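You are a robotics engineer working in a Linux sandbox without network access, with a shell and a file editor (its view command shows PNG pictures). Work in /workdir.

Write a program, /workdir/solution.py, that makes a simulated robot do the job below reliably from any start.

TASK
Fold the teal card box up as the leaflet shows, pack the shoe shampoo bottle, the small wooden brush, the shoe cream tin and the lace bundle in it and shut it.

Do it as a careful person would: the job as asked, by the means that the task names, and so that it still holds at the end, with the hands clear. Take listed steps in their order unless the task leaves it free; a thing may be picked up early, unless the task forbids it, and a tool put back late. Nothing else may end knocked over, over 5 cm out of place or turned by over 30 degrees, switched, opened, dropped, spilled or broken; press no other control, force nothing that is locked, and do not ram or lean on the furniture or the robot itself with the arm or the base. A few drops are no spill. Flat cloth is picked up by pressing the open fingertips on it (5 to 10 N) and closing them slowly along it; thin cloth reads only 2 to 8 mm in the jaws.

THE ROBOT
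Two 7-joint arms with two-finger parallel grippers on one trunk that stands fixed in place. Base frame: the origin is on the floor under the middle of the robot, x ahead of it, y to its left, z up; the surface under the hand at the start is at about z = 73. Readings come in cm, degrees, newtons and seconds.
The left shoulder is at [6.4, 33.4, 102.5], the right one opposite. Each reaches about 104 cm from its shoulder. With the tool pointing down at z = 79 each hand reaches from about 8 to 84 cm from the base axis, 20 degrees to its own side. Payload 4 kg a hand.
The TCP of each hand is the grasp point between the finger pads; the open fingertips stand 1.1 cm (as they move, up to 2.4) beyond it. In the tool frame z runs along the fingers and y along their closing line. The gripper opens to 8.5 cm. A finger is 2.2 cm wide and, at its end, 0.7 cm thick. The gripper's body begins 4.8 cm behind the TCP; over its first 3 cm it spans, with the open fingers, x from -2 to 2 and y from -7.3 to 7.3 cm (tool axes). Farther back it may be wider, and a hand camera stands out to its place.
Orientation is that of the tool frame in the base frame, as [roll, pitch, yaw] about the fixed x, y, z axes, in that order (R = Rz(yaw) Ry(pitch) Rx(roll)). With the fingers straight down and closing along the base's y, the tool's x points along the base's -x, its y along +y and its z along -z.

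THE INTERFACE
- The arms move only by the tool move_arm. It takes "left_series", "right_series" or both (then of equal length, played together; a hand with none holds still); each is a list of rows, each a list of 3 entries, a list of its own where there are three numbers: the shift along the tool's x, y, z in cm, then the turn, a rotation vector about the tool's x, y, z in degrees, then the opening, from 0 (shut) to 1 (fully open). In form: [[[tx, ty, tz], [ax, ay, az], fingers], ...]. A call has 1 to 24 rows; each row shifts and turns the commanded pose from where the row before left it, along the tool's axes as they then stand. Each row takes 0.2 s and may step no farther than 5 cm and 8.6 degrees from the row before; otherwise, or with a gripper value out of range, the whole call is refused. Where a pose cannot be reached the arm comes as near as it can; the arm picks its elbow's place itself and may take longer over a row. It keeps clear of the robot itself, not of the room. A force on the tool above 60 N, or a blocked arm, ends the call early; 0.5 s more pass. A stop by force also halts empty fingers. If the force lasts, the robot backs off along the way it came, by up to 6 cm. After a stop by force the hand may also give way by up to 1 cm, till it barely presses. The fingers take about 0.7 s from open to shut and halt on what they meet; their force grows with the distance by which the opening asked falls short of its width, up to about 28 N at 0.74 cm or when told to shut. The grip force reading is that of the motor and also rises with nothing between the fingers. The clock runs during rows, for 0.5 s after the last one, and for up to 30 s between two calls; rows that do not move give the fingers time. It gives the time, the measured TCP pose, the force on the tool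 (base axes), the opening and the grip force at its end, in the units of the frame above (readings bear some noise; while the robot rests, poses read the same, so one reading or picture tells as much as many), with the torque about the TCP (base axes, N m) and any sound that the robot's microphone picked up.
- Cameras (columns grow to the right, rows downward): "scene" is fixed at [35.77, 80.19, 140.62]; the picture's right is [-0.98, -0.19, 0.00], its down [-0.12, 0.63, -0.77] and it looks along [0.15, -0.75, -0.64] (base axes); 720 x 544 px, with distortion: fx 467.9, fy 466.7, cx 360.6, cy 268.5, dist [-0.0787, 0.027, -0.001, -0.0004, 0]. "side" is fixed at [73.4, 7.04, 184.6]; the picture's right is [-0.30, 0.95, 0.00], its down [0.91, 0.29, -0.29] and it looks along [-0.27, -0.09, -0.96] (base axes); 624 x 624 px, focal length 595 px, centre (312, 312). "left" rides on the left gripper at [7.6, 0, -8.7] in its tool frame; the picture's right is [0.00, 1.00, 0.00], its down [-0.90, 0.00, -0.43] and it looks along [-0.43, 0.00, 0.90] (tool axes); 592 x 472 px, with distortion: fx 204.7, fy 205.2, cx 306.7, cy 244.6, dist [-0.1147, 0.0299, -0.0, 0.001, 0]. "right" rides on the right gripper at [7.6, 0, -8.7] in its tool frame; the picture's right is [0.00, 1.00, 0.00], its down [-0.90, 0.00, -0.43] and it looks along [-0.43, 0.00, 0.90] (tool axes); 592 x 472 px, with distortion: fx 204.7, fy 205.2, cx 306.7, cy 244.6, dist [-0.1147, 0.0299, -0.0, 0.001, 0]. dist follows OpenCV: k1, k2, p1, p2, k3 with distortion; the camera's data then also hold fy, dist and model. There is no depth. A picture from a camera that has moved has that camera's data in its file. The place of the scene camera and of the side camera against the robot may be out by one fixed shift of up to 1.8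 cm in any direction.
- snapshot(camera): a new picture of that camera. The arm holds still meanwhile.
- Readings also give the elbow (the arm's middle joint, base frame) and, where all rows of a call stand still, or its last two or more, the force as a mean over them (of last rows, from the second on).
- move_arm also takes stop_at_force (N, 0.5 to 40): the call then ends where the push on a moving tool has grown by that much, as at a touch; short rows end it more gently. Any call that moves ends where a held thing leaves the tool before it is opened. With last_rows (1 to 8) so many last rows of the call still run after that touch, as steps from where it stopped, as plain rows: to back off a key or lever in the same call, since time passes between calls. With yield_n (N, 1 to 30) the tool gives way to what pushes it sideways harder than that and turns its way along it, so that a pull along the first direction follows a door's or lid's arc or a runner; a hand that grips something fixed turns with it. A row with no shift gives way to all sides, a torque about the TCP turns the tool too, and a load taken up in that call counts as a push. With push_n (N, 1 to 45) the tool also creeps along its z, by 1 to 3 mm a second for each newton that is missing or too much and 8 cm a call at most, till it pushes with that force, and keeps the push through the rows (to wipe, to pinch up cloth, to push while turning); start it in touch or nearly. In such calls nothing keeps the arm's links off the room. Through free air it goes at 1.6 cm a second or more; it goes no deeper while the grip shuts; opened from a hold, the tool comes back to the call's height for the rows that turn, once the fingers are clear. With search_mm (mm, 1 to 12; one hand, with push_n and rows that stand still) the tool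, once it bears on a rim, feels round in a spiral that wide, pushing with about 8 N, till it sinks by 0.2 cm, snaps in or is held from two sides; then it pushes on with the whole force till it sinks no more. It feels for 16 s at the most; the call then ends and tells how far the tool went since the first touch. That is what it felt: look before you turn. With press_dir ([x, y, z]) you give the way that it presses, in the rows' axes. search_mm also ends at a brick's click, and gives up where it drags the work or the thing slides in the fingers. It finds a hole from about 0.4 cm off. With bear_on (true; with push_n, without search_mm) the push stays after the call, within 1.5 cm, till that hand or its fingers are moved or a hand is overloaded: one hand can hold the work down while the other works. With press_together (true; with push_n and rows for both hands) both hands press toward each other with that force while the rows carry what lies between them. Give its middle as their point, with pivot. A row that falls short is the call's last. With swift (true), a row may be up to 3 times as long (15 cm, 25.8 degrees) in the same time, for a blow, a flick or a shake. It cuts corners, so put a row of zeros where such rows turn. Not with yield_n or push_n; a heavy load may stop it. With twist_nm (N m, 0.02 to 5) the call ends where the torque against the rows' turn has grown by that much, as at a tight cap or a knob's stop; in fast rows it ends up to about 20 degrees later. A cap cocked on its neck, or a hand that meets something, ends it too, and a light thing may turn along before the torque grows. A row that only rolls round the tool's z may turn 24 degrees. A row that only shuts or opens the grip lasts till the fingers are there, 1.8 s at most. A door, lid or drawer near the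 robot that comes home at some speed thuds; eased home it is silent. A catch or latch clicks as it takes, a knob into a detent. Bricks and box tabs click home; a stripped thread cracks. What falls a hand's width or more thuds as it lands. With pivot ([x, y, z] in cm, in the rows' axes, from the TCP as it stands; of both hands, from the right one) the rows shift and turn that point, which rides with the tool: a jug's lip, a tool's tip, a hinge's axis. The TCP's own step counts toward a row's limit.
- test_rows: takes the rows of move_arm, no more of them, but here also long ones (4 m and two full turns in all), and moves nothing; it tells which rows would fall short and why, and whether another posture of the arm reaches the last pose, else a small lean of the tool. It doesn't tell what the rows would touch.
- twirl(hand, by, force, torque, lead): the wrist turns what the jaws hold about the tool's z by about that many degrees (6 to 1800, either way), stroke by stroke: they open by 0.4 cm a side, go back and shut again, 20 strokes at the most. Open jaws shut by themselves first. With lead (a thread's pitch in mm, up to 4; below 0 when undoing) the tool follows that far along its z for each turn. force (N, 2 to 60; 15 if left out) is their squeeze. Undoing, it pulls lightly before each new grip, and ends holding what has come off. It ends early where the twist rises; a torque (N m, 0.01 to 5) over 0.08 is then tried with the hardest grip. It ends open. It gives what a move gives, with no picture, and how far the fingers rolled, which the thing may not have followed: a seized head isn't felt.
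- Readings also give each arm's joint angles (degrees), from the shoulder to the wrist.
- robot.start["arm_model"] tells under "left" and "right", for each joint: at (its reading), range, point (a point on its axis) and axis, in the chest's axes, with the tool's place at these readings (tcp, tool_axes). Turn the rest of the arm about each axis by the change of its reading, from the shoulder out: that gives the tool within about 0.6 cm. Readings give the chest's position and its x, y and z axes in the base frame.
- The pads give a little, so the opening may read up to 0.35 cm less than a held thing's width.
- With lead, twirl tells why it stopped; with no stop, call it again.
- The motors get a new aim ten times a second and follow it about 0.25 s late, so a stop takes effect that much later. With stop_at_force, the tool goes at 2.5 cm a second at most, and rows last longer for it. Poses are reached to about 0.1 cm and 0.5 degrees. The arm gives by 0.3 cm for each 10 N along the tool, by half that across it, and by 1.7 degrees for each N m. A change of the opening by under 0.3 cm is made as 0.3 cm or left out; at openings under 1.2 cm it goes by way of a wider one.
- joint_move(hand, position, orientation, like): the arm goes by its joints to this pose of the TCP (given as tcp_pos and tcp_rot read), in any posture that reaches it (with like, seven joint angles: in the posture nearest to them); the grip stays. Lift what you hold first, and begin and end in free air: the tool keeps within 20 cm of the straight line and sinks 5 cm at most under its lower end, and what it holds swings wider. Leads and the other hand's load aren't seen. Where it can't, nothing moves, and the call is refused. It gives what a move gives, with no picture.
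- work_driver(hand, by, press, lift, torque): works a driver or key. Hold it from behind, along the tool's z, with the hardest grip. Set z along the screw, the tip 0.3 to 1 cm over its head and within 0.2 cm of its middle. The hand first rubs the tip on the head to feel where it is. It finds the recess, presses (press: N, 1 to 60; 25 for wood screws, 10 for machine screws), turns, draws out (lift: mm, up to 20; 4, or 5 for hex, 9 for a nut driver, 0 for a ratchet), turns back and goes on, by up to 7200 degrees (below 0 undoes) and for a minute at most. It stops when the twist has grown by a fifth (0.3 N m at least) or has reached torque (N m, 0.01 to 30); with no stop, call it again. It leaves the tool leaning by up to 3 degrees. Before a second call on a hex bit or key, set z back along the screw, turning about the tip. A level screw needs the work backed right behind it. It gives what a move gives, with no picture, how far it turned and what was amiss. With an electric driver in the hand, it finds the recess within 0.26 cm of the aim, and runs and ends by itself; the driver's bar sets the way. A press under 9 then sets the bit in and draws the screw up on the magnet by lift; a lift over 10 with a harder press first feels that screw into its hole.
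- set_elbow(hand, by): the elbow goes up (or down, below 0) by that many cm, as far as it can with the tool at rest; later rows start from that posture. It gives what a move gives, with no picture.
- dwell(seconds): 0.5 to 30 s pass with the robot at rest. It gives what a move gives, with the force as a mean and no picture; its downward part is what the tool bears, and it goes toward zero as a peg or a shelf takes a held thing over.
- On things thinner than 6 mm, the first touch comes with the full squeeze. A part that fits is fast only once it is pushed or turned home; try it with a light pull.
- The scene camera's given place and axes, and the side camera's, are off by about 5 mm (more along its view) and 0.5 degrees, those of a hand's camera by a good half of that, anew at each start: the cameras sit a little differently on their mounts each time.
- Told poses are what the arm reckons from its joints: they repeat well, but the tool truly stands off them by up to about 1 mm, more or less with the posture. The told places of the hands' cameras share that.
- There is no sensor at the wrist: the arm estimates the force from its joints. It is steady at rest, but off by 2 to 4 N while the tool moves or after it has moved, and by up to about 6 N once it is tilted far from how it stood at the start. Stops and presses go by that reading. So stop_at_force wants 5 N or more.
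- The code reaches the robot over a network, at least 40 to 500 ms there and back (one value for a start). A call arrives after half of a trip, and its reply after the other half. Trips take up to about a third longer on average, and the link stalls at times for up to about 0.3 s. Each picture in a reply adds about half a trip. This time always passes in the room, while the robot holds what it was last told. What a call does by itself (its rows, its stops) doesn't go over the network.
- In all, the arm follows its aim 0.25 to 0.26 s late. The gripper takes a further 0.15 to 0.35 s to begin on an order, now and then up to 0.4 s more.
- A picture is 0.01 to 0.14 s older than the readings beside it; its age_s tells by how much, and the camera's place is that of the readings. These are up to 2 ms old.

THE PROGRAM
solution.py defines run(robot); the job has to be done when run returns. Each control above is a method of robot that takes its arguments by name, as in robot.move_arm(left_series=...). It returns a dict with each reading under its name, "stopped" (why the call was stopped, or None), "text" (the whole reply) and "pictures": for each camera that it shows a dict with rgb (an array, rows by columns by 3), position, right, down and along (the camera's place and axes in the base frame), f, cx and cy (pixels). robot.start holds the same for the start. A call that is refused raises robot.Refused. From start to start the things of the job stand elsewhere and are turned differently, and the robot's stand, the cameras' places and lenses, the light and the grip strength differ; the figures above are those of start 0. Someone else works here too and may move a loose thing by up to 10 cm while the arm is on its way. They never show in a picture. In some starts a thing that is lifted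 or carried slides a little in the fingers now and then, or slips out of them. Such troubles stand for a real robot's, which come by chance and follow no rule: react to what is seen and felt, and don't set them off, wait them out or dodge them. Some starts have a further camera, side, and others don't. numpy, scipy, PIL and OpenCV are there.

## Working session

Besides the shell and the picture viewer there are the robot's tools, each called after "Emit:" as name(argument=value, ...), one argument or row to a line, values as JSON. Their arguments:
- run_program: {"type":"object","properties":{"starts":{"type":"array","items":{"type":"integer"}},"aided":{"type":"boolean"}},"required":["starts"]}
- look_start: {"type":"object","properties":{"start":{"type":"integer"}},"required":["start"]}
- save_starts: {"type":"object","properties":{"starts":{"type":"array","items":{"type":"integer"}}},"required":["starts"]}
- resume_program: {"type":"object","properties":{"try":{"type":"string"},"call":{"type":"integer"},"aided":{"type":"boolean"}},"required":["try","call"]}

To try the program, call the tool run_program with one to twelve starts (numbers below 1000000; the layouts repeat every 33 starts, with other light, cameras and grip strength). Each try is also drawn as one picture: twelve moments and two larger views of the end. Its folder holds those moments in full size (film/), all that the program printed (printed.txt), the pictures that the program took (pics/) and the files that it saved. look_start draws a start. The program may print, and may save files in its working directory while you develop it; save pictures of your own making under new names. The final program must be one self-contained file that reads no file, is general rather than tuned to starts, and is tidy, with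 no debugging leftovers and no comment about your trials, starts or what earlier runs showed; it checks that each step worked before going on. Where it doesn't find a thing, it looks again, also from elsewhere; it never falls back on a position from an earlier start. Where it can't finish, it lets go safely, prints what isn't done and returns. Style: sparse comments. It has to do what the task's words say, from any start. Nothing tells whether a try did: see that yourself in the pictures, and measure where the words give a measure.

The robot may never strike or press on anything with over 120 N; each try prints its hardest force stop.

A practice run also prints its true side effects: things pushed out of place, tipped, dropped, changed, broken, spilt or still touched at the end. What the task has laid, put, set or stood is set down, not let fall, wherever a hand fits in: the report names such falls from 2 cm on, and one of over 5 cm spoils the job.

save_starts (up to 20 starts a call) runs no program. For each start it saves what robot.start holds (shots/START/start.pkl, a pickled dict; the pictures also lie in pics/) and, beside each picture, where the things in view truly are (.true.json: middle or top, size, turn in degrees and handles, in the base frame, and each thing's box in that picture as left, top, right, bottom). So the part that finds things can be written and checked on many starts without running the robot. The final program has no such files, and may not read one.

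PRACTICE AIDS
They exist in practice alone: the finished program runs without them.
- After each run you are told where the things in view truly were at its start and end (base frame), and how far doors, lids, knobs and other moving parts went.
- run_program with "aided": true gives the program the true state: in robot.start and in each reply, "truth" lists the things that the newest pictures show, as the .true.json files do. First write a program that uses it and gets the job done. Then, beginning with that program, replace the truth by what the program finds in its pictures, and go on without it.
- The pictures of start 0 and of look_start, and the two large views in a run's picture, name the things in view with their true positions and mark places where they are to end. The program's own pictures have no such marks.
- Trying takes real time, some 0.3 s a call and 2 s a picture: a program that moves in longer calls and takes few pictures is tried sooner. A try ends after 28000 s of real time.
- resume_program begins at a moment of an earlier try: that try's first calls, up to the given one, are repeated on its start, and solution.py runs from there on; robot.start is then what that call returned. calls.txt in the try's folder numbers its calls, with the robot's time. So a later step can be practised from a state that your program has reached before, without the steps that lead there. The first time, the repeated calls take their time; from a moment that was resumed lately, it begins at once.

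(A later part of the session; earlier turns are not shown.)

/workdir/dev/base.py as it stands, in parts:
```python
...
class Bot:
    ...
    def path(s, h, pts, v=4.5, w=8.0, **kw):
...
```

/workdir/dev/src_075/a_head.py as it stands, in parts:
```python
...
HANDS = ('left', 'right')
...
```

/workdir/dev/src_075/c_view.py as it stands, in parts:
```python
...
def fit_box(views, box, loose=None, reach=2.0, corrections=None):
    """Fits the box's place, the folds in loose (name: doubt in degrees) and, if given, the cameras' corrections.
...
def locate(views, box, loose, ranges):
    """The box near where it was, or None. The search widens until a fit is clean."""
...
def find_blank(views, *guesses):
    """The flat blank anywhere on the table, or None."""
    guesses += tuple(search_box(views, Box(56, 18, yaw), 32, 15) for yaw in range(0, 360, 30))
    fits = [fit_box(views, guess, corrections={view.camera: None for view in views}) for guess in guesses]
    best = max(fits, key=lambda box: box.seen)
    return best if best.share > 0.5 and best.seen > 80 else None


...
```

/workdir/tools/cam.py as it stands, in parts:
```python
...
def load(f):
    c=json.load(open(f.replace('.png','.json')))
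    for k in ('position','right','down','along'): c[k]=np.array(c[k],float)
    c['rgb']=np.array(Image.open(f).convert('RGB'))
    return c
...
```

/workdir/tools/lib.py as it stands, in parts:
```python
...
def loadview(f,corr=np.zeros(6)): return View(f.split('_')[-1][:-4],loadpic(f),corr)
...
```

Emit:
resume_program(
  try="076_start251",
  call=325,
  aided=true,
)

```text
start 251: the program ran to its end; ended at 635 s after 3 calls; force stops 0; side effects: care box is still touched; care box flap is still touched; picture: runs/082_start251/film.png
truly, at the start (base frame, cm): teal card box middle [61.3, 22.4, 73.1], turned 151.0 degrees; shoe shampoo bottle middle [84.5, -27.6, 74.4], turned -89.0 degrees; teal card box inside top [61.2, 22.3, 73.3], turned 151.0 degrees; small wooden brush middle [77.9, -27.6, 74.5], turned -94.0 degrees; shoe cream tin middle [70.9, -27.4, 74.4], turned -91.0 degrees; lace bundle middle [64.0, -27.3, 74.3], turned -87.0 degrees; teal card box back wall middle [55.4, 11.9, 73.1], turned to -0.0 degrees (shut 90.0, open 0.0); teal card box right back ear middle [44.2, 18.5, 73.1], turned to 0.0 degrees (shut 90.0, open 0.0); teal card box right side middle [49.9, 28.8, 73.1], turned to 0.0 degrees (shut 90.0, open 0.0); teal card box lid middle [49.8, 1.8, 73.1], turned to -0.0 degrees (shut 90.0, open 0.0); teal card box right lid wing middle [39.2, 7.3, 73.1], turned to 0.0 degrees (shut 90.0, open 0.0); teal card box lid flap middle [44.4, -7.9, 73.1], turned to 0.0 degrees (shut 90.0, open 0.0); teal card box left back ear middle [67.0, 5.8, 73.1], turned to 0.0 degrees (shut 90.0, open 0.0); teal card box left side middle [72.7, 16.1, 73.1], turned to -0.0 degrees (shut 90.0, open 0.0); teal card box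 left lid wing middle [60.1, -4.4, 73.1], turned to 0.0 degrees (shut 90.0, open 0.0); teal card box front wall middle [67.2, 33.0, 73.1], turned to -0.0 degrees (shut 90.0, open 0.0)
truly, at the end (base frame, cm): teal card box middle [54.1, 3.8, 73.1], turned 1.0 degrees; shoe shampoo bottle middle [84.5, -27.6, 74.4], turned -89.0 degrees; teal card box inside top [54.1, 4.0, 73.3], turned 1.0 degrees; small wooden brush middle [77.9, -27.6, 74.5], turned -94.0 degrees; shoe cream tin middle [70.9, -27.4, 74.4], turned -91.0 degrees; lace bundle middle [64.0, -27.3, 74.3], turned -87.0 degrees; teal card box lid flap middle [53.7, 36.1, 75.6], turned to 89.6 degrees (shut 90.0, open 0.0); teal card box inner wall middle [54.1, -4.7, 76.2], turned to 101.4 degrees (shut 90.0, open 0.0); teal card box front wall middle [54.2, -5.4, 76.1], turned to 89.6 degrees (shut 90.0, open 0.0); teal card box wall top middle [54.2, -5.0, 79.0], turned to 77.8 degrees (shut 90.0, open 0.0); teal card box left side middle [43.9, 3.7, 76.1], turned to 88.9 degrees (shut 90.0, open 0.0); teal card box right side middle [64.3, 3.9, 76.1], turned to 88.7 degrees (shut 90.0, open 0.0); teal card box lid middle [53.8, 27.4, 73.1], turned to -0.0 degrees (shut 90.0, open 0.0); teal card box right front ear middle [61.4, -5.0, 76.1], turned to 89.6 degrees (shut 90.0, open 0.0); teal card box left back ear middle [46.7, 12.9, 76.1], turned to 83.4 degrees (shut 90.0, open 0.0); teal card box right back ear middle [61.4, 13.6, 76.1], turned to 71.3 degrees (shut 90.0, open 0.0)
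truly, parts that move: teal card box back wall turns from 90 (shut) to 0 (open) degrees: -0 at the start, -0 to -0 on the way, 0 at the end; teal card box right back ear turns from 90 (shut) to 0 (open) degrees: 0 at the start, 0 to 71.3 on the way, 71.3 at the end; teal card box right side turns from 90 (shut) to 0 (open) degrees: 0 at the start, 0 to 88.7 on the way, 88.7 at the end; teal card box lid turns from 90 (shut) to 0 (open) degrees: -0 at the start, -0 to -0 on the way, -0 at the end; teal card box right lid wing turns from 90 (shut) to 0 (open) degrees: 0 at the start, 0 to 95.3 on the way, 95.2 at the end; teal card box lid flap turns from 90 (shut) to 0 (open) degrees: 0 at the start, 0 to 89.6 on the way, 89.6 at the end; teal card box left back ear turns from 90 (shut) to 0 (open) degrees: 0 at the start, 0 to 83.4 on the way, 83.4 at the end; teal card box left side turns from 90 (shut) to 0 (open) degrees: -0 at the start, -0 to 88.9 on the way, 88.9 at the end
[]
  left [53.63, 36.06, 78.89] [-180.0, -0.3, 0.6] F [-0.4, -1.3, 2.1] T [-0.05, -0.75, 0.13]
  right [53.96, 3.61, 75.86] [-179.7, 30.2, -89.6] F [-8.5, -7.4, 23.6] T [0.2, 0.0, -0.09]
   None box ([54.1, 3.8, 73.1], 1.0, 0); inner wall 101.4; front wall 89.6; wall top 77.8; right front ear 89.6
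   None box ([54.1, 3.8, 73.1], 1.0, 0); inner wall 101.4; front wall 89.6; wall top 77.8; right front ear 89.6
   None box ([54.1, 3.8, 73.1], 1.0, 0); inner wall 101.4; front wall 89.6; wall top 77.8; right front ear 89.6
```

Emit:
resume_program(
  try="076_start251",
  call=327,
  aided=true,
)

```text
start 251: the program ran to its end; ended at 646 s after 3 calls; force stops 0; side effects: care box is still touched; care box roll is still touched; care box flap is still touched; picture: runs/083_start251/film.png
truly, at the start (base frame, cm): teal card box middle [61.3, 22.4, 73.1], turned 151.0 degrees; shoe shampoo bottle middle [84.5, -27.6, 74.4], turned -89.0 degrees; teal card box inside top [61.2, 22.3, 73.3], turned 151.0 degrees; small wooden brush middle [77.9, -27.6, 74.5], turned -94.0 degrees; shoe cream tin middle [70.9, -27.4, 74.4], turned -91.0 degrees; lace bundle middle [64.0, -27.3, 74.3], turned -87.0 degrees; teal card box back wall middle [55.4, 11.9, 73.1], turned to -0.0 degrees (shut 90.0, open 0.0); teal card box right back ear middle [44.2, 18.5, 73.1], turned to 0.0 degrees (shut 90.0, open 0.0); teal card box right side middle [49.9, 28.8, 73.1], turned to 0.0 degrees (shut 90.0, open 0.0); teal card box lid middle [49.8, 1.8, 73.1], turned to -0.0 degrees (shut 90.0, open 0.0); teal card box right lid wing middle [39.2, 7.3, 73.1], turned to 0.0 degrees (shut 90.0, open 0.0); teal card box lid flap middle [44.4, -7.9, 73.1], turned to 0.0 degrees (shut 90.0, open 0.0); teal card box left back ear middle [67.0, 5.8, 73.1], turned to 0.0 degrees (shut 90.0, open 0.0); teal card box left side middle [72.7, 16.1, 73.1], turned to -0.0 degrees (shut 90.0, open 0.0); teal card box left lid wing middle [60.1, -4.4, 73.1], turned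 to 0.0 degrees (shut 90.0, open 0.0); teal card box front wall middle [67.2, 33.0, 73.1], turned to -0.0 degrees (shut 90.0, open 0.0)
truly, at the end (base frame, cm): teal card box middle [54.2, 4.2, 73.2], turned 1.0 degrees; shoe shampoo bottle middle [84.5, -27.6, 74.4], turned -89.0 degrees; teal card box inside top [54.2, 4.4, 73.3], turned 1.0 degrees; small wooden brush middle [77.9, -27.6, 74.5], turned -94.0 degrees; shoe cream tin middle [70.9, -27.4, 74.4], turned -91.0 degrees; lace bundle middle [64.0, -27.3, 74.3], turned -87.0 degrees; teal card box lid flap middle [54.1, 10.9, 98.3], turned to 19.4 degrees (shut 90.0, open 0.0); teal card box inner wall middle [54.4, -4.3, 79.2], turned to 70.2 degrees (shut 90.0, open 0.0); teal card box back wall middle [54.1, 13.8, 76.1], turned to 81.0 degrees (shut 90.0, open 0.0); teal card box front wall middle [54.4, -6.2, 75.8], turned to 66.1 degrees (shut 90.0, open 0.0); teal card box left side middle [43.9, 4.1, 76.1], turned to 86.6 degrees (shut 90.0, open 0.0); teal card box right side middle [64.6, 4.3, 76.1], turned to 86.4 degrees (shut 90.0, open 0.0); teal card box left front ear middle [47.0, -4.8, 76.2], turned to 88.1 degrees (shut 90.0, open 0.0); teal card box right front ear middle [61.8, -4.7, 76.2], turned to 87.1 degrees (shut 90.0, open 0.0); teal card box wall top middle [54.4, -7.2, 78.8], turned to 42.3 degrees (shut 90.0, open 0.0); teal card box left back ear middle [46.7, 13.0, 76.3], turned to 88.6 degrees (shut 90.0, open 0.0)
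truly, parts that move: teal card box back wall turns from 90 (shut) to 0 (open) degrees: -0 at the start, -0 to 81 on the way, 81 at the end; teal card box right back ear turns from 90 (shut) to 0 (open) degrees: 0 at the start, 0 to 88.5 on the way, 88.5 at the end; teal card box right side turns from 90 (shut) to 0 (open) degrees: 0 at the start, 0 to 88.7 on the way, 86.4 at the end; teal card box lid turns from 90 (shut) to 0 (open) degrees: -0 at the start, -0 to 43.3 on the way, 16.3 at the end; teal card box right lid wing turns from 90 (shut) to 0 (open) degrees: 0 at the start, 0 to 0 on the way, 0 at the end; teal card box lid flap turns from 90 (shut) to 0 (open) degrees: 0 at the start, 0 to 89.5 on the way, 19.4 at the end; teal card box left back ear turns from 90 (shut) to 0 (open) degrees: 0 at the start, 0 to 88.6 on the way, 88.6 at the end; teal card box left side turns from 90 (shut) to 0 (open) degrees: -0 at the start, -0 to 88.9 on the way, 86.6 at the end
[]
  left [54.05, 9.42, 101.29] [-152.5, -0.2, 0.6] F [1.3, 2.2, -12.0] T [-0.36, -0.44, -0.21]
  right [54.19, 4.15, 75.88] [-179.2, 30.7, -89.4] F [-4.1, 2.0, 21.2] T [0.1, -0.16, -0.01]
   None box ([54.2, 4.2, 73.2], 1.0, 0); inner wall 70.2; front wall 66.3; wall top 42.3
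   None box ([54.2, 4.2, 73.2], 1.0, 0); inner wall 70.2; front wall 66.2; wall top 42.3
   None box ([54.2, 4.2, 73.2], 1.0, 0); inner wall 70.2; front wall 66.2; left front ear 88.1; right front ear 87.1; wall top 42.3
```

```bash
cd /workdir && python3 - <<'EOF'
import cv2,glob
a=[]
for r in ('082','083'):
    for c in ('scene','side'):
        f=sorted(glob.glob(f'runs/{r}_start251/pics/*_{c}.png'))[-1]; im=cv2.imread(f)
        if c=='scene': im=im[180:440,320:560]
        else: im=im[170:430,140:380] if 0 else im
        a.append(cv2.resize(im,(700,int(700*im.shape[0]/im.shape[1])),interpolation=cv2.INTER_CUBIC)[:700])
import numpy as np
cv2.imwrite('view/t.png',np.vstack([np.hstack(a[:2]),np.hstack(a[2:])]))
EOF
grep -h -A8 "raise_lid" runs/051_start70/trace.txt | tail -22 | cut -c1-170
```

```text
250 538 pry:986 l(0.0 38.6 0.88|-1 1 -1|w0.0)
251 540 pry:989 l(0.0 38.6 0.02|-1 1 6|w0.0)
252 542 pry:991 l(-0.0 37.9 0.02|-1 23 2|w0.0)
--
262 564 raise_lid:1214 r(0.1 1.0 12.58|-0 2 1|w0.0)
263 566 hold:861 r(0.1 1.0 2.21|-2 0 -1|w0.0)
264 568 hold:864 r(0.1 1.1 0.82|-4 -1 15|w0.0)
265 569 hold:864 r(0.1 1.1 0.81|-7 -4 25|w0.0)
267 580 raise_lid:1216 l(0.0 6.8 26.07|2 1 -5|w0.3) lbe=89 BW=87 FL=24
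269 591 raise_lid:1218 l(0.0 24.5 20.70|-1 2 2|w0.3) lbe=87 BW=47 FL=45
270 594 raise_lid:1219 l(0.0 24.5 20.61|-1 -0 -1|w5.0) rbe=88
271 595 raise_lid:1220 l(0.0 24.2 27.37|0 0 -1|w5.0) BW=34
273 603 raise_lid:1222 l(-7.0 30.1 26.98|-1 0 -1|w8.5) r(13.9 -0.0 17.02|-2 1 1|w8.5)
275 603 LOOK raise_lid:1224 l seen 203 sh 0.72 wr 0.005 db 0.03 err -0.11 -0.06 -0.1 rbe-4 cpu0.4
275 603 == pack the shoe shampoo bottle 0 j3 [-37, -14]
276 606 pack:1353 l(-7.0 30.0 26.97|-2 -0 -1|w8.5)
277 610 seek:1284 r(-5.4 -27.5 21.11|-1 3 1|w8.5)
278 610 SPOT bottle sc0.25 err(-0.8 -0.3 2) brush sc0.95 err(0.3 -0.1 1) bundle sc0.30 err(0.3 -0.1 1) tin sc0.74 err(0.3 -0.2 12) cpu1.0
279 614 pick:1317 r(-1.4 -37.7 11.21|-0 2 1|w5.3)
280 614 SPOT bottle sc0.49 err(-0.7 -0.1 1) cpu0.1
281 616 pick:1323 r(1.5 -37.6 3.63|-2 2 2|w5.3)
282 618 pick:1324 r(1.5 -37.7 1.18|0 2 1|w5.3)
```

View /workdir/view/t.png

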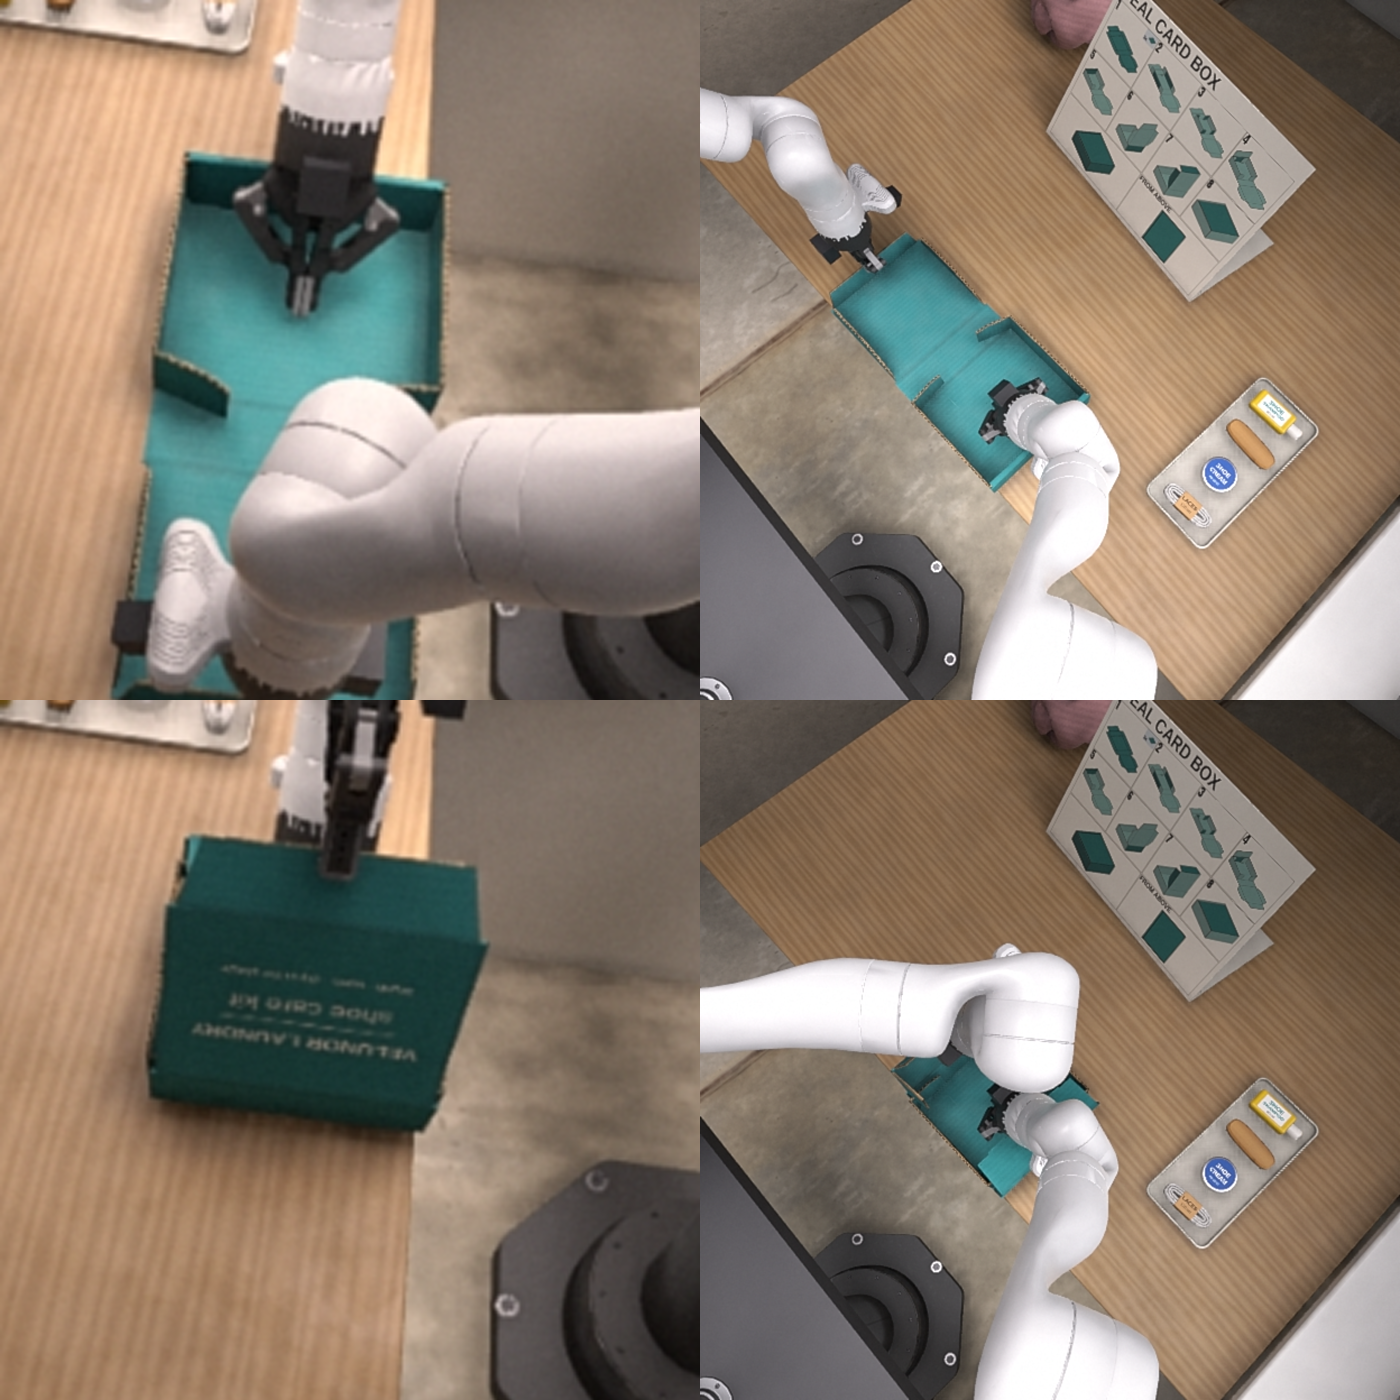

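```bash
cd /workdir
cat src/b_card.py src/c_view.py; cat tools/lib.py; grep -h "LOOK fold_ear" runs/05[01]*/trace.txt runs/047*/trace.txt | grep -o -E "(lfe|rfe|lbe|rbe)[-+][0-9]+" | sed 's/^...//' | sort -n | uniq -c
```

```text
# The blank in its own axes: x across it, y from the front wall to the lid.
CARD = 0.3


class Panel:
    def __init__(self, parent, hinge, outward, outline):
        self.parent, self.outward = parent, outward
        self.hinge = np.array([*hinge, CARD / 2])
        corners = np.array(outline, float)
        if cv2.contourArea(corners.astype(np.float32), True) < 0:
            corners = corners[::-1]
        rim, out = [], []
        for a, b in zip(corners, np.roll(corners, -1, 0)):
            length = np.linalg.norm(b - a)
            count = max(1, round(length / 0.8))
            rim += [a + (b - a) * (i + 0.5) / count for i in range(count)]
            out += [[(b - a)[1] / length, -(b - a)[0] / length, 0.0]] * count
        self.rim = np.c_[rim, np.full(len(rim), CARD / 2)]
        self.out = np.array(out)
        self.border = np.array([[*(a + (b - a) * k / 4), CARD / 2]
                                for a, b in zip(corners, np.roll(corners, -1, 0)) for k in range(4)])
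        low, high = corners.min(0), corners.max(0)
        count = np.maximum(np.round((high - low) / 2.8), 1).astype(int)
        grid = (np.stack(np.meshgrid(*map(np.arange, count)), -1).reshape(-1, 2) + 0.5) * (high - low) / count + low
        inside = [p for p in grid if cv2.pointPolygonTest(corners.astype(np.float32), tuple(p), False) > 0]
        self.inside = np.c_[inside, np.full(len(inside), CARD / 2)]


def mirrored(half):
    return half + [(-x, y) for x, y in reversed(half)]


def cut_panels():
    panels = {
        'floor': Panel(None, (0, 0), 0, mirrored([(10.15, -9.16), (10.15, 9.15)])),
        'front': Panel('floor', (0, -9.16), -90, mirrored([(10.15, -9.16), (10.15, -14.97)])),
        'top': Panel('front', (0, -14.97), -90, mirrored([(9.8, -14.97), (9.8, -15.65)])),
        'inner': Panel('top', (0, -15.65), -90, mirrored(
            [(9.8, -15.65), (9.5, -21.35), (7.3, -21.35), (7.1, -21.68), (4.1, -21.68), (3.9, -21.35)])),
        'back': Panel('floor', (0, 9.15), 90, mirrored([(10.15, 9.15), (10.15, 14.96)])),
        'lid': Panel('back', (0, 14.96), 90, mirrored([(9.7, 14.96), (9.7, 32.25)])),
        'flap': Panel('lid', (0, 32.25), 90, mirrored([(9.25, 32.25), (8.1, 37.5)]))}
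    wing = [(9.7, 15.6), (11.4, 16.3), (12.6, 17.5), (13.8, 19.3), (14.8, 21.3), (14.8, 29.8), (9.7, 31.8)]
    ear = [(10.4, 8.82), (15.85, 8.82), (15.85, 12.8), (14.8, 14.85), (10.4, 14.85)]
    for s in (1, -1):
        panels['side', s] = Panel('floor', (s * 10.15, 0), 90 - s * 90,
                                  [(s * x, y) for x, y in ((10.15, -8.82), (15.95, -8.82), (15.95, 8.82), (10.15, 8.82))])
        panels['wing', s] = Panel('lid', (s * 9.7, 25.5), 90 - s * 90, [(s * x, y) for x, y in wing])
        for e in (1, -1):
            panels['ear', s, e] = Panel(('side', s), (s * 13, e * 8.82), e * 90, [(s * x, e * y) for x, y in ear])
    return panels


PANELS = cut_panels()


class Box(Frame):
    """Where the blank lies and how far each panel is folded up."""

    def __init__(self, x, y, yaw, folds=None):
        super().__init__(x, y, yaw)
        self.folds = dict(folds or dict.fromkeys(PANELS, 0.0))

    def moved(self, x, y, yaw):
        return Box(x, y, yaw, self.folds)

    def crease(self, name):
        """Axes on a panel's crease, with x pointing out along the flat panel."""
        return self.at(*PANELS[name].hinge[:2], PANELS[name].outward)

    def placed(self):
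        """For each panel the rotation and shift from the flat blank to the base frame."""
        out = {None: (self.axes, self.origin)}
        for name, panel in PANELS.items():
            axes, shift = out[panel.parent]
            if self.folds[name]:
                fold = turn(way(panel.outward - 90) * self.folds[name])
                axes, shift = axes @ fold, shift + axes @ (panel.hinge - fold @ panel.hinge)
            out[name] = axes, shift
        del out[None]
        return out

    def points(self, kind):
        return np.vstack([getattr(PANELS[name], kind) @ axes.T + shift for name, (axes, shift) in self.placed().items()])


class View:
    """A picture and its camera. The correction is a shift and a turn of the camera on its mount."""

    def __init__(self, camera, picture, correction=np.zeros(6)):
        self.camera = camera
        self.told = np.array(picture['position'], float), np.array([picture[k] for k in ('right', 'down', 'along')], float)
        self.focal = np.array([picture['f'], picture.get('fy') or picture['f']])
        self.centre = np.array([picture['cx'], picture['cy']])
        self.dist = np.zeros(5) if picture.get('dist') is None else np.array(picture['dist'], float)
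        self.correct(correction)
        self.rgb = cv2.GaussianBlur(np.asarray(picture['rgb'])[..., :3].astype(np.float32), (0, 0), 0.6)
        self.rgb *= self.balance()
        red, green, blue = np.moveaxis(self.rgb, 2, 0)
        self.teal = (green - red) / (green + red + 20)
        self.warm = (red - blue) / (red + blue + 20)
        pixels = np.stack(np.meshgrid(*map(np.arange, red.shape[::-1])), -1)
        card = (self.teal > 0.15) & (self.warm < -0.65 * self.teal) & self.bare(pixels)
        self.blobs = cv2.connectedComponents(card.astype(np.uint8))[1]

    def balance(self):
        """Gains that take the colour cast out, by the bare wood in front of the robot."""
        x, y = np.meshgrid(np.arange(45, 72, 0.5), np.arange(-45, 55, 0.5))
        pixels = self.project(np.stack([x, y, np.full(x.shape, TABLE)], -1))
        colours = np.log(self.sample(self.rgb, pixels)[self.bare(pixels)] + 1)
        hues = colours - colours[:, 1:2]
        wood = (hues[:, 0] > 0.02) & (hues[:, 0] - hues[:, 2] > 0.22) & (colours[:, 1] > 3.8)
        return np.exp(np.array([0.21, 0, -0.3]) - np.median(hues[wood], 0)) if wood.sum() > 200 else 1.0

    def correct(self, correction):
        self.position = self.told[0] + correction[:3] @ self.told[1]
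        self.axes = turn(correction[3:]) @ self.told[1]

    def project(self, points):
        d = (np.asarray(points, float) - self.position) @ self.axes.T
        depth = np.maximum(d[..., 2], 1e-3)
        x, y = d[..., 0] / depth, d[..., 1] / depth
        far = np.maximum(np.hypot(x, y) / 2.4, 1)
        x, y = x / far, y / far
        k1, k2, p1, p2, k3 = self.dist
        r2 = x * x + y * y
        scale = 1 + r2 * (k1 + r2 * (k2 + r2 * k3))
        return np.stack([x * scale + 2 * p1 * x * y + p2 * (r2 + 2 * x * x),
                         y * scale + p1 * (r2 + 2 * y * y) + 2 * p2 * x * y], -1) * self.focal + self.centre

    def sample(self, image, pixels, outside=0.0):
        pixels = pixels.astype(np.float32)
        return cv2.remap(image, pixels[..., 0], pixels[..., 1], cv2.INTER_LINEAR,
                         borderMode=cv2.BORDER_CONSTANT, borderValue=[outside] * 3)

    def rim_points(self, box):
        """The rims of the panels' faces that look toward this camera, and the outward directions there."""
        rims, outs, borders = [], [], []
        for name, (axes, shift) in box.placed().items():
            panel = PANELS[name]
            facing = (self.position - axes @ panel.hinge - shift) @ axes[:, 2]
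            shift = shift + axes[:, 2] * math.copysign(CARD / 2, facing)
            rims.append(panel.rim @ axes.T + shift)
            outs.append(panel.out @ axes.T)
            borders.append(panel.border @ axes.T + shift)
        return np.vstack(rims), np.vstack(outs), borders

    def silhouette(self, borders):
        mask = np.zeros(self.teal.shape, np.uint8)
        for border in borders:
            cv2.fillPoly(mask, [np.round(self.project(border) * 8).astype(np.int32)], 1, shift=3)
        return mask

    def bare(self, pixels):
        """Whether these pixels are clear of the hand that carries the camera."""
        slope = (pixels - self.centre) / self.focal
        return (slope[..., 1] < 0.12 + 0.6 * np.maximum(abs(slope[..., 0]) - 0.6, 0)) | (self.camera not in HANDS)

    def match(self, box, reach):
        """Pairs the model's outline with the teal outline in the picture, up to reach (cm) away."""
        rims, outs, borders = self.rim_points(box)
        mask = self.silhouette(borders)
        pixels = self.project(rims)
        normals = np.vstack([axes[:, 2] + 0 * PANELS[name].rim for name, (axes, _) in box.placed().items()])
        along = self.project(rims + np.cross(normals, outs) * 0.1) - pixels
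        across = along[:, ::-1] * [1, -1] / np.maximum(np.linalg.norm(along, axis=1, keepdims=True), 1e-9)
        across *= np.sign(np.sum(across * (self.project(rims + outs * 0.1) - pixels), 1, keepdims=True))
        probe = pixels[:, None] + across[:, None] * np.array([2.5, 4.5])[:, None]
        index = np.flatnonzero(self.sample(mask.astype(np.float32), probe, 1.0).max(1) < 0.3)
        if not len(index):
            return index, pixels[index], across[index], 0
        pixels, across = pixels[index], across[index]
        scale = self.focal[0] / np.linalg.norm(rims[index] - self.position, axis=1)
        limit = np.clip(reach * scale, 2, 40)
        steps = np.arange(-limit.max() - 2, limit.max() + 2.1, 0.5)
        line = pixels[:, None] + across[:, None] * steps[:, None]
        teal = self.sample(self.teal, line, np.nan)
        light = self.sample(self.rgb, line).sum(2)
        inner, outer = teal[:, :-8], teal[:, 8:]
        fall = np.nan_to_num(teal[:, 2:-6] - teal[:, 6:-2])
        steps = steps[4:-4]
        good = (inner > 0.1) & (outer < 0.06) & (light[:, 8:] > 0.45 * light[:, :-8]) & (abs(steps) <= limit[:, None])
        good[:, 1:-1] &= (fall[:, 1:-1] >= fall[:, :-2]) & (fall[:, 1:-1] >= fall[:, 2:]) & (fall[:, 1:-1] > 0.05)
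        good[:, [0, -1]] = False
        rows = np.flatnonzero(good.any(1))
        best = np.where(good, abs(steps), np.inf).argmin(1)[rows]
        a, b, c = (fall[rows, best + k] for k in (-1, 0, 1))
        offset = steps[best] + 0.25 * (a - c) / np.minimum(a - 2 * b + c, -1e-6)
        return index[rows], pixels[rows] + across[rows] * offset[:, None], across[rows], len(index)


def search_box(views, box, shift, swing):
    """Tries places within shift (cm) and swing (degrees) for the one that covers most teal and least wood."""
    body = (box.points('inside') - box.origin) @ box.axes
    maps = [np.clip(v.teal / 0.15, 0, 1) - np.clip((v.warm - 0.1) / 0.1, 0, 1) for v in views]
    while True:
        step = max(shift / 8, 0.5)
        grid = np.arange(-shift, shift + 1e-6, step)
        places = box.origin + np.array([(x, y, 0) for x in grid for y in grid])
        best = []
        for yaw in box.yaw + np.linspace(-swing, swing, 2 * math.ceil(swing / step / 2.5) + 1):
            points = places[:, None] + body @ turn([0, 0, yaw]).T
            score = sum(v.sample(m, v.project(points)).mean(1) for v, m in zip(views, maps))
            best.append((score.max(), *places[score.argmax()][:2], yaw))
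        box = box.moved(*max(best)[1:])
        if step <= 1:
            return box
        shift, swing = step * 1.5, min(swing, step * 4)


def fit_box(views, box, loose=None, reach=2.0, corrections=None):
    """Fits the box's place, the folds in loose (name: doubt in degrees) and, if given, the cameras' corrections.

    The result's seen is the length of outline that fits, its doubt the largest uncertainty of its place (both cm).
    """
    loose = loose or {}
    cameras = list(corrections or {})
    prior = np.r_[box.origin[:2], box.yaw, 0.0, [box.folds[n] for n in loose], np.zeros(6 * len(cameras))]
    spread = np.r_[3.0, 3.0, 8.0, 0.1, list(loose.values()), np.tile([0.25, 0.25, 0.5, 0.25, 0.25, 0.25], len(cameras))]

    def unpack(p):
        for view in views:
            if view.camera in cameras:
                corrections[view.camera] = p[4 + len(loose):].reshape(-1, 6)[cameras.index(view.camera)]
                view.correct(corrections[view.camera])
        return Box(*p[:3], {**box.folds, **dict(zip(loose, p[4:]))})

    def misses(p, matches):
        model = unpack(p)
        return np.concatenate([np.sum((v.project(v.rim_points(model)[0][index]) - goal) * across, 1) + p[3]
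                               for v, (index, goal, across, _) in zip(views, matches)])

    p = prior.copy()
    for near in [r for r in (reach, reach, reach * 0.7, reach * 0.5, reach * 0.3) if r > 0.5] + [0.5, 0.4, 0.4]:
        matches = [view.match(unpack(p), near) for view in views]
        miss = misses(p, matches)
        slope = np.stack([(misses(p + d, matches) - miss) / 0.01 for d in np.eye(len(p)) * 0.01], 1)
        change = np.zeros(len(p))
        for width in (near * 6, near * 3, near * 2, near * 2):
            weight = 1 / (1 + ((miss + slope @ change) / width) ** 2) ** 2
            normal = slope.T @ (slope * weight[:, None]) + np.diag(spread ** -2.0)
            change = np.linalg.solve(normal, (prior - p) / spread ** 2 - slope.T @ (miss * weight))
        p = p + change
    result = unpack(p)
    doubt = np.sqrt(np.diag(np.linalg.inv(normal)))
    result.seen = 0.8 * np.sum(abs(misses(p, matches)) < 1.2)
    result.share = result.seen / max(0.8 * sum(m[3] for m in matches), 1)
    result.doubt = max(doubt[0], doubt[1], doubt[2] / 4)
    return result


def mismatch(views, box):
    """The share of the box's picture that the model contradicts."""
    wrong = total = 0
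    for view in views:
        mask = view.silhouette(view.rim_points(box)[2]) > 0
        blob = np.isin(view.blobs, np.unique(view.blobs[mask & (view.blobs > 0)]))
        wood = cv2.connectedComponents((view.warm > 0.18).astype(np.uint8))[1]
        table = np.isin(wood, np.unique(wood[~mask & (wood > 0)]))
        wrong += np.sum(blob & ~mask) + np.sum(mask & table)
        total += np.sum(blob | mask & table)
    return wrong / max(total, 1)


def scan_folds(views, box, ranges):
    """Tries each named fold through its range and keeps what fits the pictures best."""
    for name, (low, high) in ranges.items():
        trials = [Box(*box.origin[:2], box.yaw, {**box.folds, name: angle})
                  for angle in [box.folds[name], *np.linspace(low, high, math.ceil((high - low) / 12) + 1)]]
        box = min(trials, key=lambda trial: mismatch(views, trial) + (0.002 if trial is not trials[0] else 0))
    return box


def locate(views, box, loose, ranges):
    """The box near where it was, or None. The search widens until a fit is clean."""
    fits = []
    for shift in (0, 4, 8, 14):
        guess = search_box(views, box, shift, 2.5 * shift) if shift else box
        if ranges:
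            guess = scan_folds(views, fit_box(views, guess, loose, 1.0), ranges)
        if shift:
            guess = fit_box(views, guess, loose, 3.0)
        found = fit_box(views, guess, loose)
        found.wrong = mismatch(views, found)
        if found.wrong < min(0.004 * (found.seen - 20), 0.06) and found.doubt < 0.25:
            fits.append(found)
            if found.wrong < 0.012 and found.seen > 28:
                break
    return max(fits, key=lambda fit: fit.seen * (1 - 8 * fit.wrong), default=None)


def find_blank(views, *guesses):
    """The flat blank anywhere on the table, or None."""
    guesses += tuple(search_box(views, Box(56, 18, yaw), 32, 15) for yaw in range(0, 360, 30))
    fits = [fit_box(views, guess, corrections={view.camera: None for view in views}) for guess in guesses]
    best = max(fits, key=lambda box: box.seen)
    return best if best.share > 0.5 and best.seen > 80 else None


def find_edge(views):
    """The x of the table's near edge, or None."""
    xs, ys = np.arange(18, 56, 0.1), np.arange(-40, 55, 1.0)
    points = np.stack(np.broadcast_arrays(xs[:, None], ys, TABLE), -1)
    score = 0
    for view in views:
        pixels = view.project(points)
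        warm, teal = view.sample(view.warm, pixels, np.nan), view.sample(view.teal, pixels, np.nan)
        rise = np.where((teal[:-8] < 0.05) & (warm[8:] > 0.15), np.clip(warm[8:] - warm[:-8], -0.15, 0.15), 0)
        score = score + np.nan_to_num(rise).mean(1)
    return xs[score.argmax() + 4] if score.max() > 0.02 else None


def rounded_box(x, y, length, width, radius):
    """Signed distance to a rounded rectangle."""
    dx, dy = abs(x) - length / 2 + radius, abs(y) - width / 2 + radius
    return np.hypot(np.maximum(dx, 0), np.maximum(dy, 0)) + np.minimum(np.maximum(dx, dy), 0) - radius


import json,pickle,glob,time,sys
sys.path.insert(0,'/workdir/tools')
for f in sorted(glob.glob('/workdir/src/[a-y]_*.py')): exec(compile(open(f).read(),f,'exec'))
from PIL import Image
def loadpic(f):
    c=json.load(open(f.replace('.png','.json'))); c['rgb']=np.array(Image.open(f).convert('RGB')); return c
def loadview(f,corr=np.zeros(6)): return View(f.split('_')[-1][:-4],loadpic(f),corr)
def truths(n):
    out={}
    for f in glob.glob('/workdir/shots/%d/pics/*.true.json'%n):
        d=json.load(open(f)); d=d if isinstance(d,list) else d['things']
        out.update({t['name']:t for t in d})
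    return out
def overlay(v,box,scale=2):
    im=cv2.resize(np.clip(v.rgb,0,255).astype(np.uint8),None,fx=scale,fy=scale,interpolation=cv2.INTER_CUBIC)
    for b in v.rim_points(box)[2]:
        cv2.polylines(im,[np.round(((v.project(b)+0.5)*scale-0.5)*8).astype(np.int32)],True,(255,0,0),1,cv2.LINE_AA,3)
    idx,goal,ac,n=v.match(box,0.4)
    for g in goal: cv2.circle(im,tuple(np.round((g+0.5)*scale-0.5).astype(int)),1,(255,255,0),-1)
    return im
      2 -9
      3 -5
      3 -4
     11 -3
      1 +27
     12 +3
      3 +33
      1 +4
      1 +7
      2 +8
```

```bash
cd /workdir && cat tools/ed.py tools/relook.py && cat > tools/fronttest.py <<'EOF'
from lib import *
import os
R={'back': (0, 60), 'flap': (0, 90), 'front': (54, 90)}
def calib(d):
    P=sorted(glob.glob(d+'/pics/*.png')); P=[p for p in P if not os.path.basename(p).startswith('000')][:4]
    views=[loadview(p) for p in P]; box=find_blank(views[2:3]); cor={h:np.zeros(6) for h in HANDS}; fit_box(views,box,corrections=cor); return cor
def test(tag,views,box):
    loose={n:3.0 for n,a in box.folds.items() if a and n not in('front','top','inner')}; loose.update({n:15.0 for n in R})
    f=locate(views,box,loose,R)
    print(tag, f and 'front %.0f back %.0f flap %.0f wrong %.3f seen %.0f at %.1f %.1f %.1f'%(f.folds['front'],f.folds['back'],f.folds['flap'],f.wrong,f.seen,*f.origin[:2],f.yaw),flush=True); return f
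if __name__=='__main__':
    d='/workdir/runs/076_start251'; cor=calib(d)
    folds={**dict.fromkeys(PANELS,0.0),**LOCKED,('ear',1,1):75.,('ear',-1,1):84.,('wing',1):95.,('wing',-1):95.,'back':34.,'flap':46.}
    f=test('251',[loadview(d+'/pics/381_left.png',cor['left']),loadview(d+'/pics/382_right.png',cor['right'])],Box(54.1,3.9,1,folds))
    pickle.dump((cor,(*f.origin[:2],f.yaw,f.folds)),open('/workdir/dev/s251.pkl','wb'))
    for d in sorted(glob.glob('/workdir/runs/05[012]_*')+glob.glob('/workdir/runs/047_*')):
        if not os.path.exists(d+'/looks.pkl'): continue
        L=[l for l in pickle.load(open(d+'/looks.pkl','rb')) if l['hands']==HANDS and 'flap' in (l['k'].get('ranges') or {})]
        if not L: continue
        l=L[0]; P=sorted(glob.glob(d+'/pics/*.png'))
        allL=pickle.load(open(d+'/looks.pkl','rb'))
        pairs=[(a,b) for a,b in zip(P,P[1:]) if a.endswith('left.png') and b.endswith('right.png') and int(os.path.basename(b)[:3])==int(os.path.basename(a)[:3])+1 and int(os.path.basename(a)[:3])>l['n']]
        a,b=pairs[0]
        test(d[-11:],[loadview(a,l['cor']['left']),loadview(b,l['cor']['right'])],Box(*l['box']))
EOF
cd tools && python3 fronttest.py
```

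```text
import re
def sub(f, old, new):
    s=open(f).read()
    assert s.count(old)==1, (f, s.count(old), old[:60])
    open(f,'w').write(s.replace(old,new))
def between(f, a, b, new):
    s=open(f).read(); i=s.index(a); j=s.index(b,i) if b else len(s)
    open(f,'w').write(s[:i]+new+s[j:])
exec(open('/workdir/tools/lib.py').read())
import os
def snaps(d):
    calls=[l.split() for l in open(d+'/calls.txt')]
    pics=sorted(f for f in glob.glob(d+'/pics/*.png') if not os.path.basename(f).startswith('000'))
    ns=[int(c[0]) for c in calls if c[-1]=='snapshot']
    return dict(zip(ns,pics))
def replay(d):
    S=snaps(d)
    for L in pickle.load(open(d+'/looks.pkl','rb')):
        if not L['hands']: continue
        fs=[S.get(L['n']+1+i) for i in range(len(L['hands']))]
        if None in fs: continue
        box=Box(*L['box']); fixed=('front','top','inner') if L['latched'] else ()
        loose={n:3.0 for n,a in box.folds.items() if a and n not in fixed}
        loose.update({n:15.0 for n in [*(L['k'].get('unsure') or ()),*(L['k'].get('ranges') or ())]})
        yield L,fs,box,loose
def wrongmap(view,box):
    mask = view.silhouette(view.rim_points(box)[2]) > 0
    blob = np.isin(view.blobs, np.unique(view.blobs[mask & (view.blobs > 0)]))
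    wood = cv2.connectedComponents((view.warm > 0.18).astype(np.uint8))[1]
    table = np.isin(wood, np.unique(wood[~mask & (wood > 0)]))
    im=overlay(view,box,1); im[blob&~mask]=(255,0,255); im[mask&table]=(0,0,255); return im
251 front 43 back 48 flap 40 wrong 0.029 seen 153 at 53.6 3.6 0.8
047_start35 front 88 back 33 flap 45 wrong 0.001 seen 170 at 55.8 5.1 -1.7
047_start46 front 89 back 33 flap 47 wrong 0.001 seen 168 at 53.8 5.0 0.1
047_start53 front 89 back 32 flap 46 wrong 0.001 seen 174 at 55.2 5.1 -2.6
050_start38 front 91 back 32 flap 47 wrong 0.002 seen 194 at 48.1 3.4 -0.5
050_start39 front 89 back 33 flap 46 wrong 0.001 seen 229 at 49.7 3.3 -1.5
050_start41 front 88 back 34 flap 44 wrong 0.002 seen 192 at 55.0 3.9 1.5
050_start60 front 88 back 34 flap 46 wrong 0.001 seen 228 at 53.6 2.9 -0.2
051_start66 front 91 back 33 flap 47 wrong 0.001 seen 227 at 48.7 3.5 -0.2
051_start70 front 88 back 35 flap 45 wrong 0.005 seen 202 at 54.2 5.4 2.2
051_start76 front 89 back 33 flap 45 wrong 0.001 seen 230 at 48.9 3.8 -2.9
051_start78 front 87 back 33 flap 44 wrong 0.001 seen 172 at 50.7 4.0 0.3
051_start94 front 91 back 32 flap 48 wrong 0.002 seen 206 at 47.5 3.4 -1.7
52_start153 front 88 back 33 flap 45 wrong 0.001 seen 215 at 53.9 3.7 -0.8
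052_start73 front 90 back 33 flap 43 wrong 0.001 seen 216 at 50.5 3.7 0.2
052_start75 front 89 back 33 flap 47 wrong 0.001 seen 212 at 50.7 3.3 0.6
052_start77 front 90 back 33 flap 47 wrong 0.001 seen 222 at 54.1 3.7 0.8
052_start80 front 88 back 33 flap 46 wrong 0.002 seen 224 at 55.4 3.7 2.3
052_start82 front 90 back 33 flap 45 wrong 0.001 seen 194 at 49.7 3.6 -0.1
```

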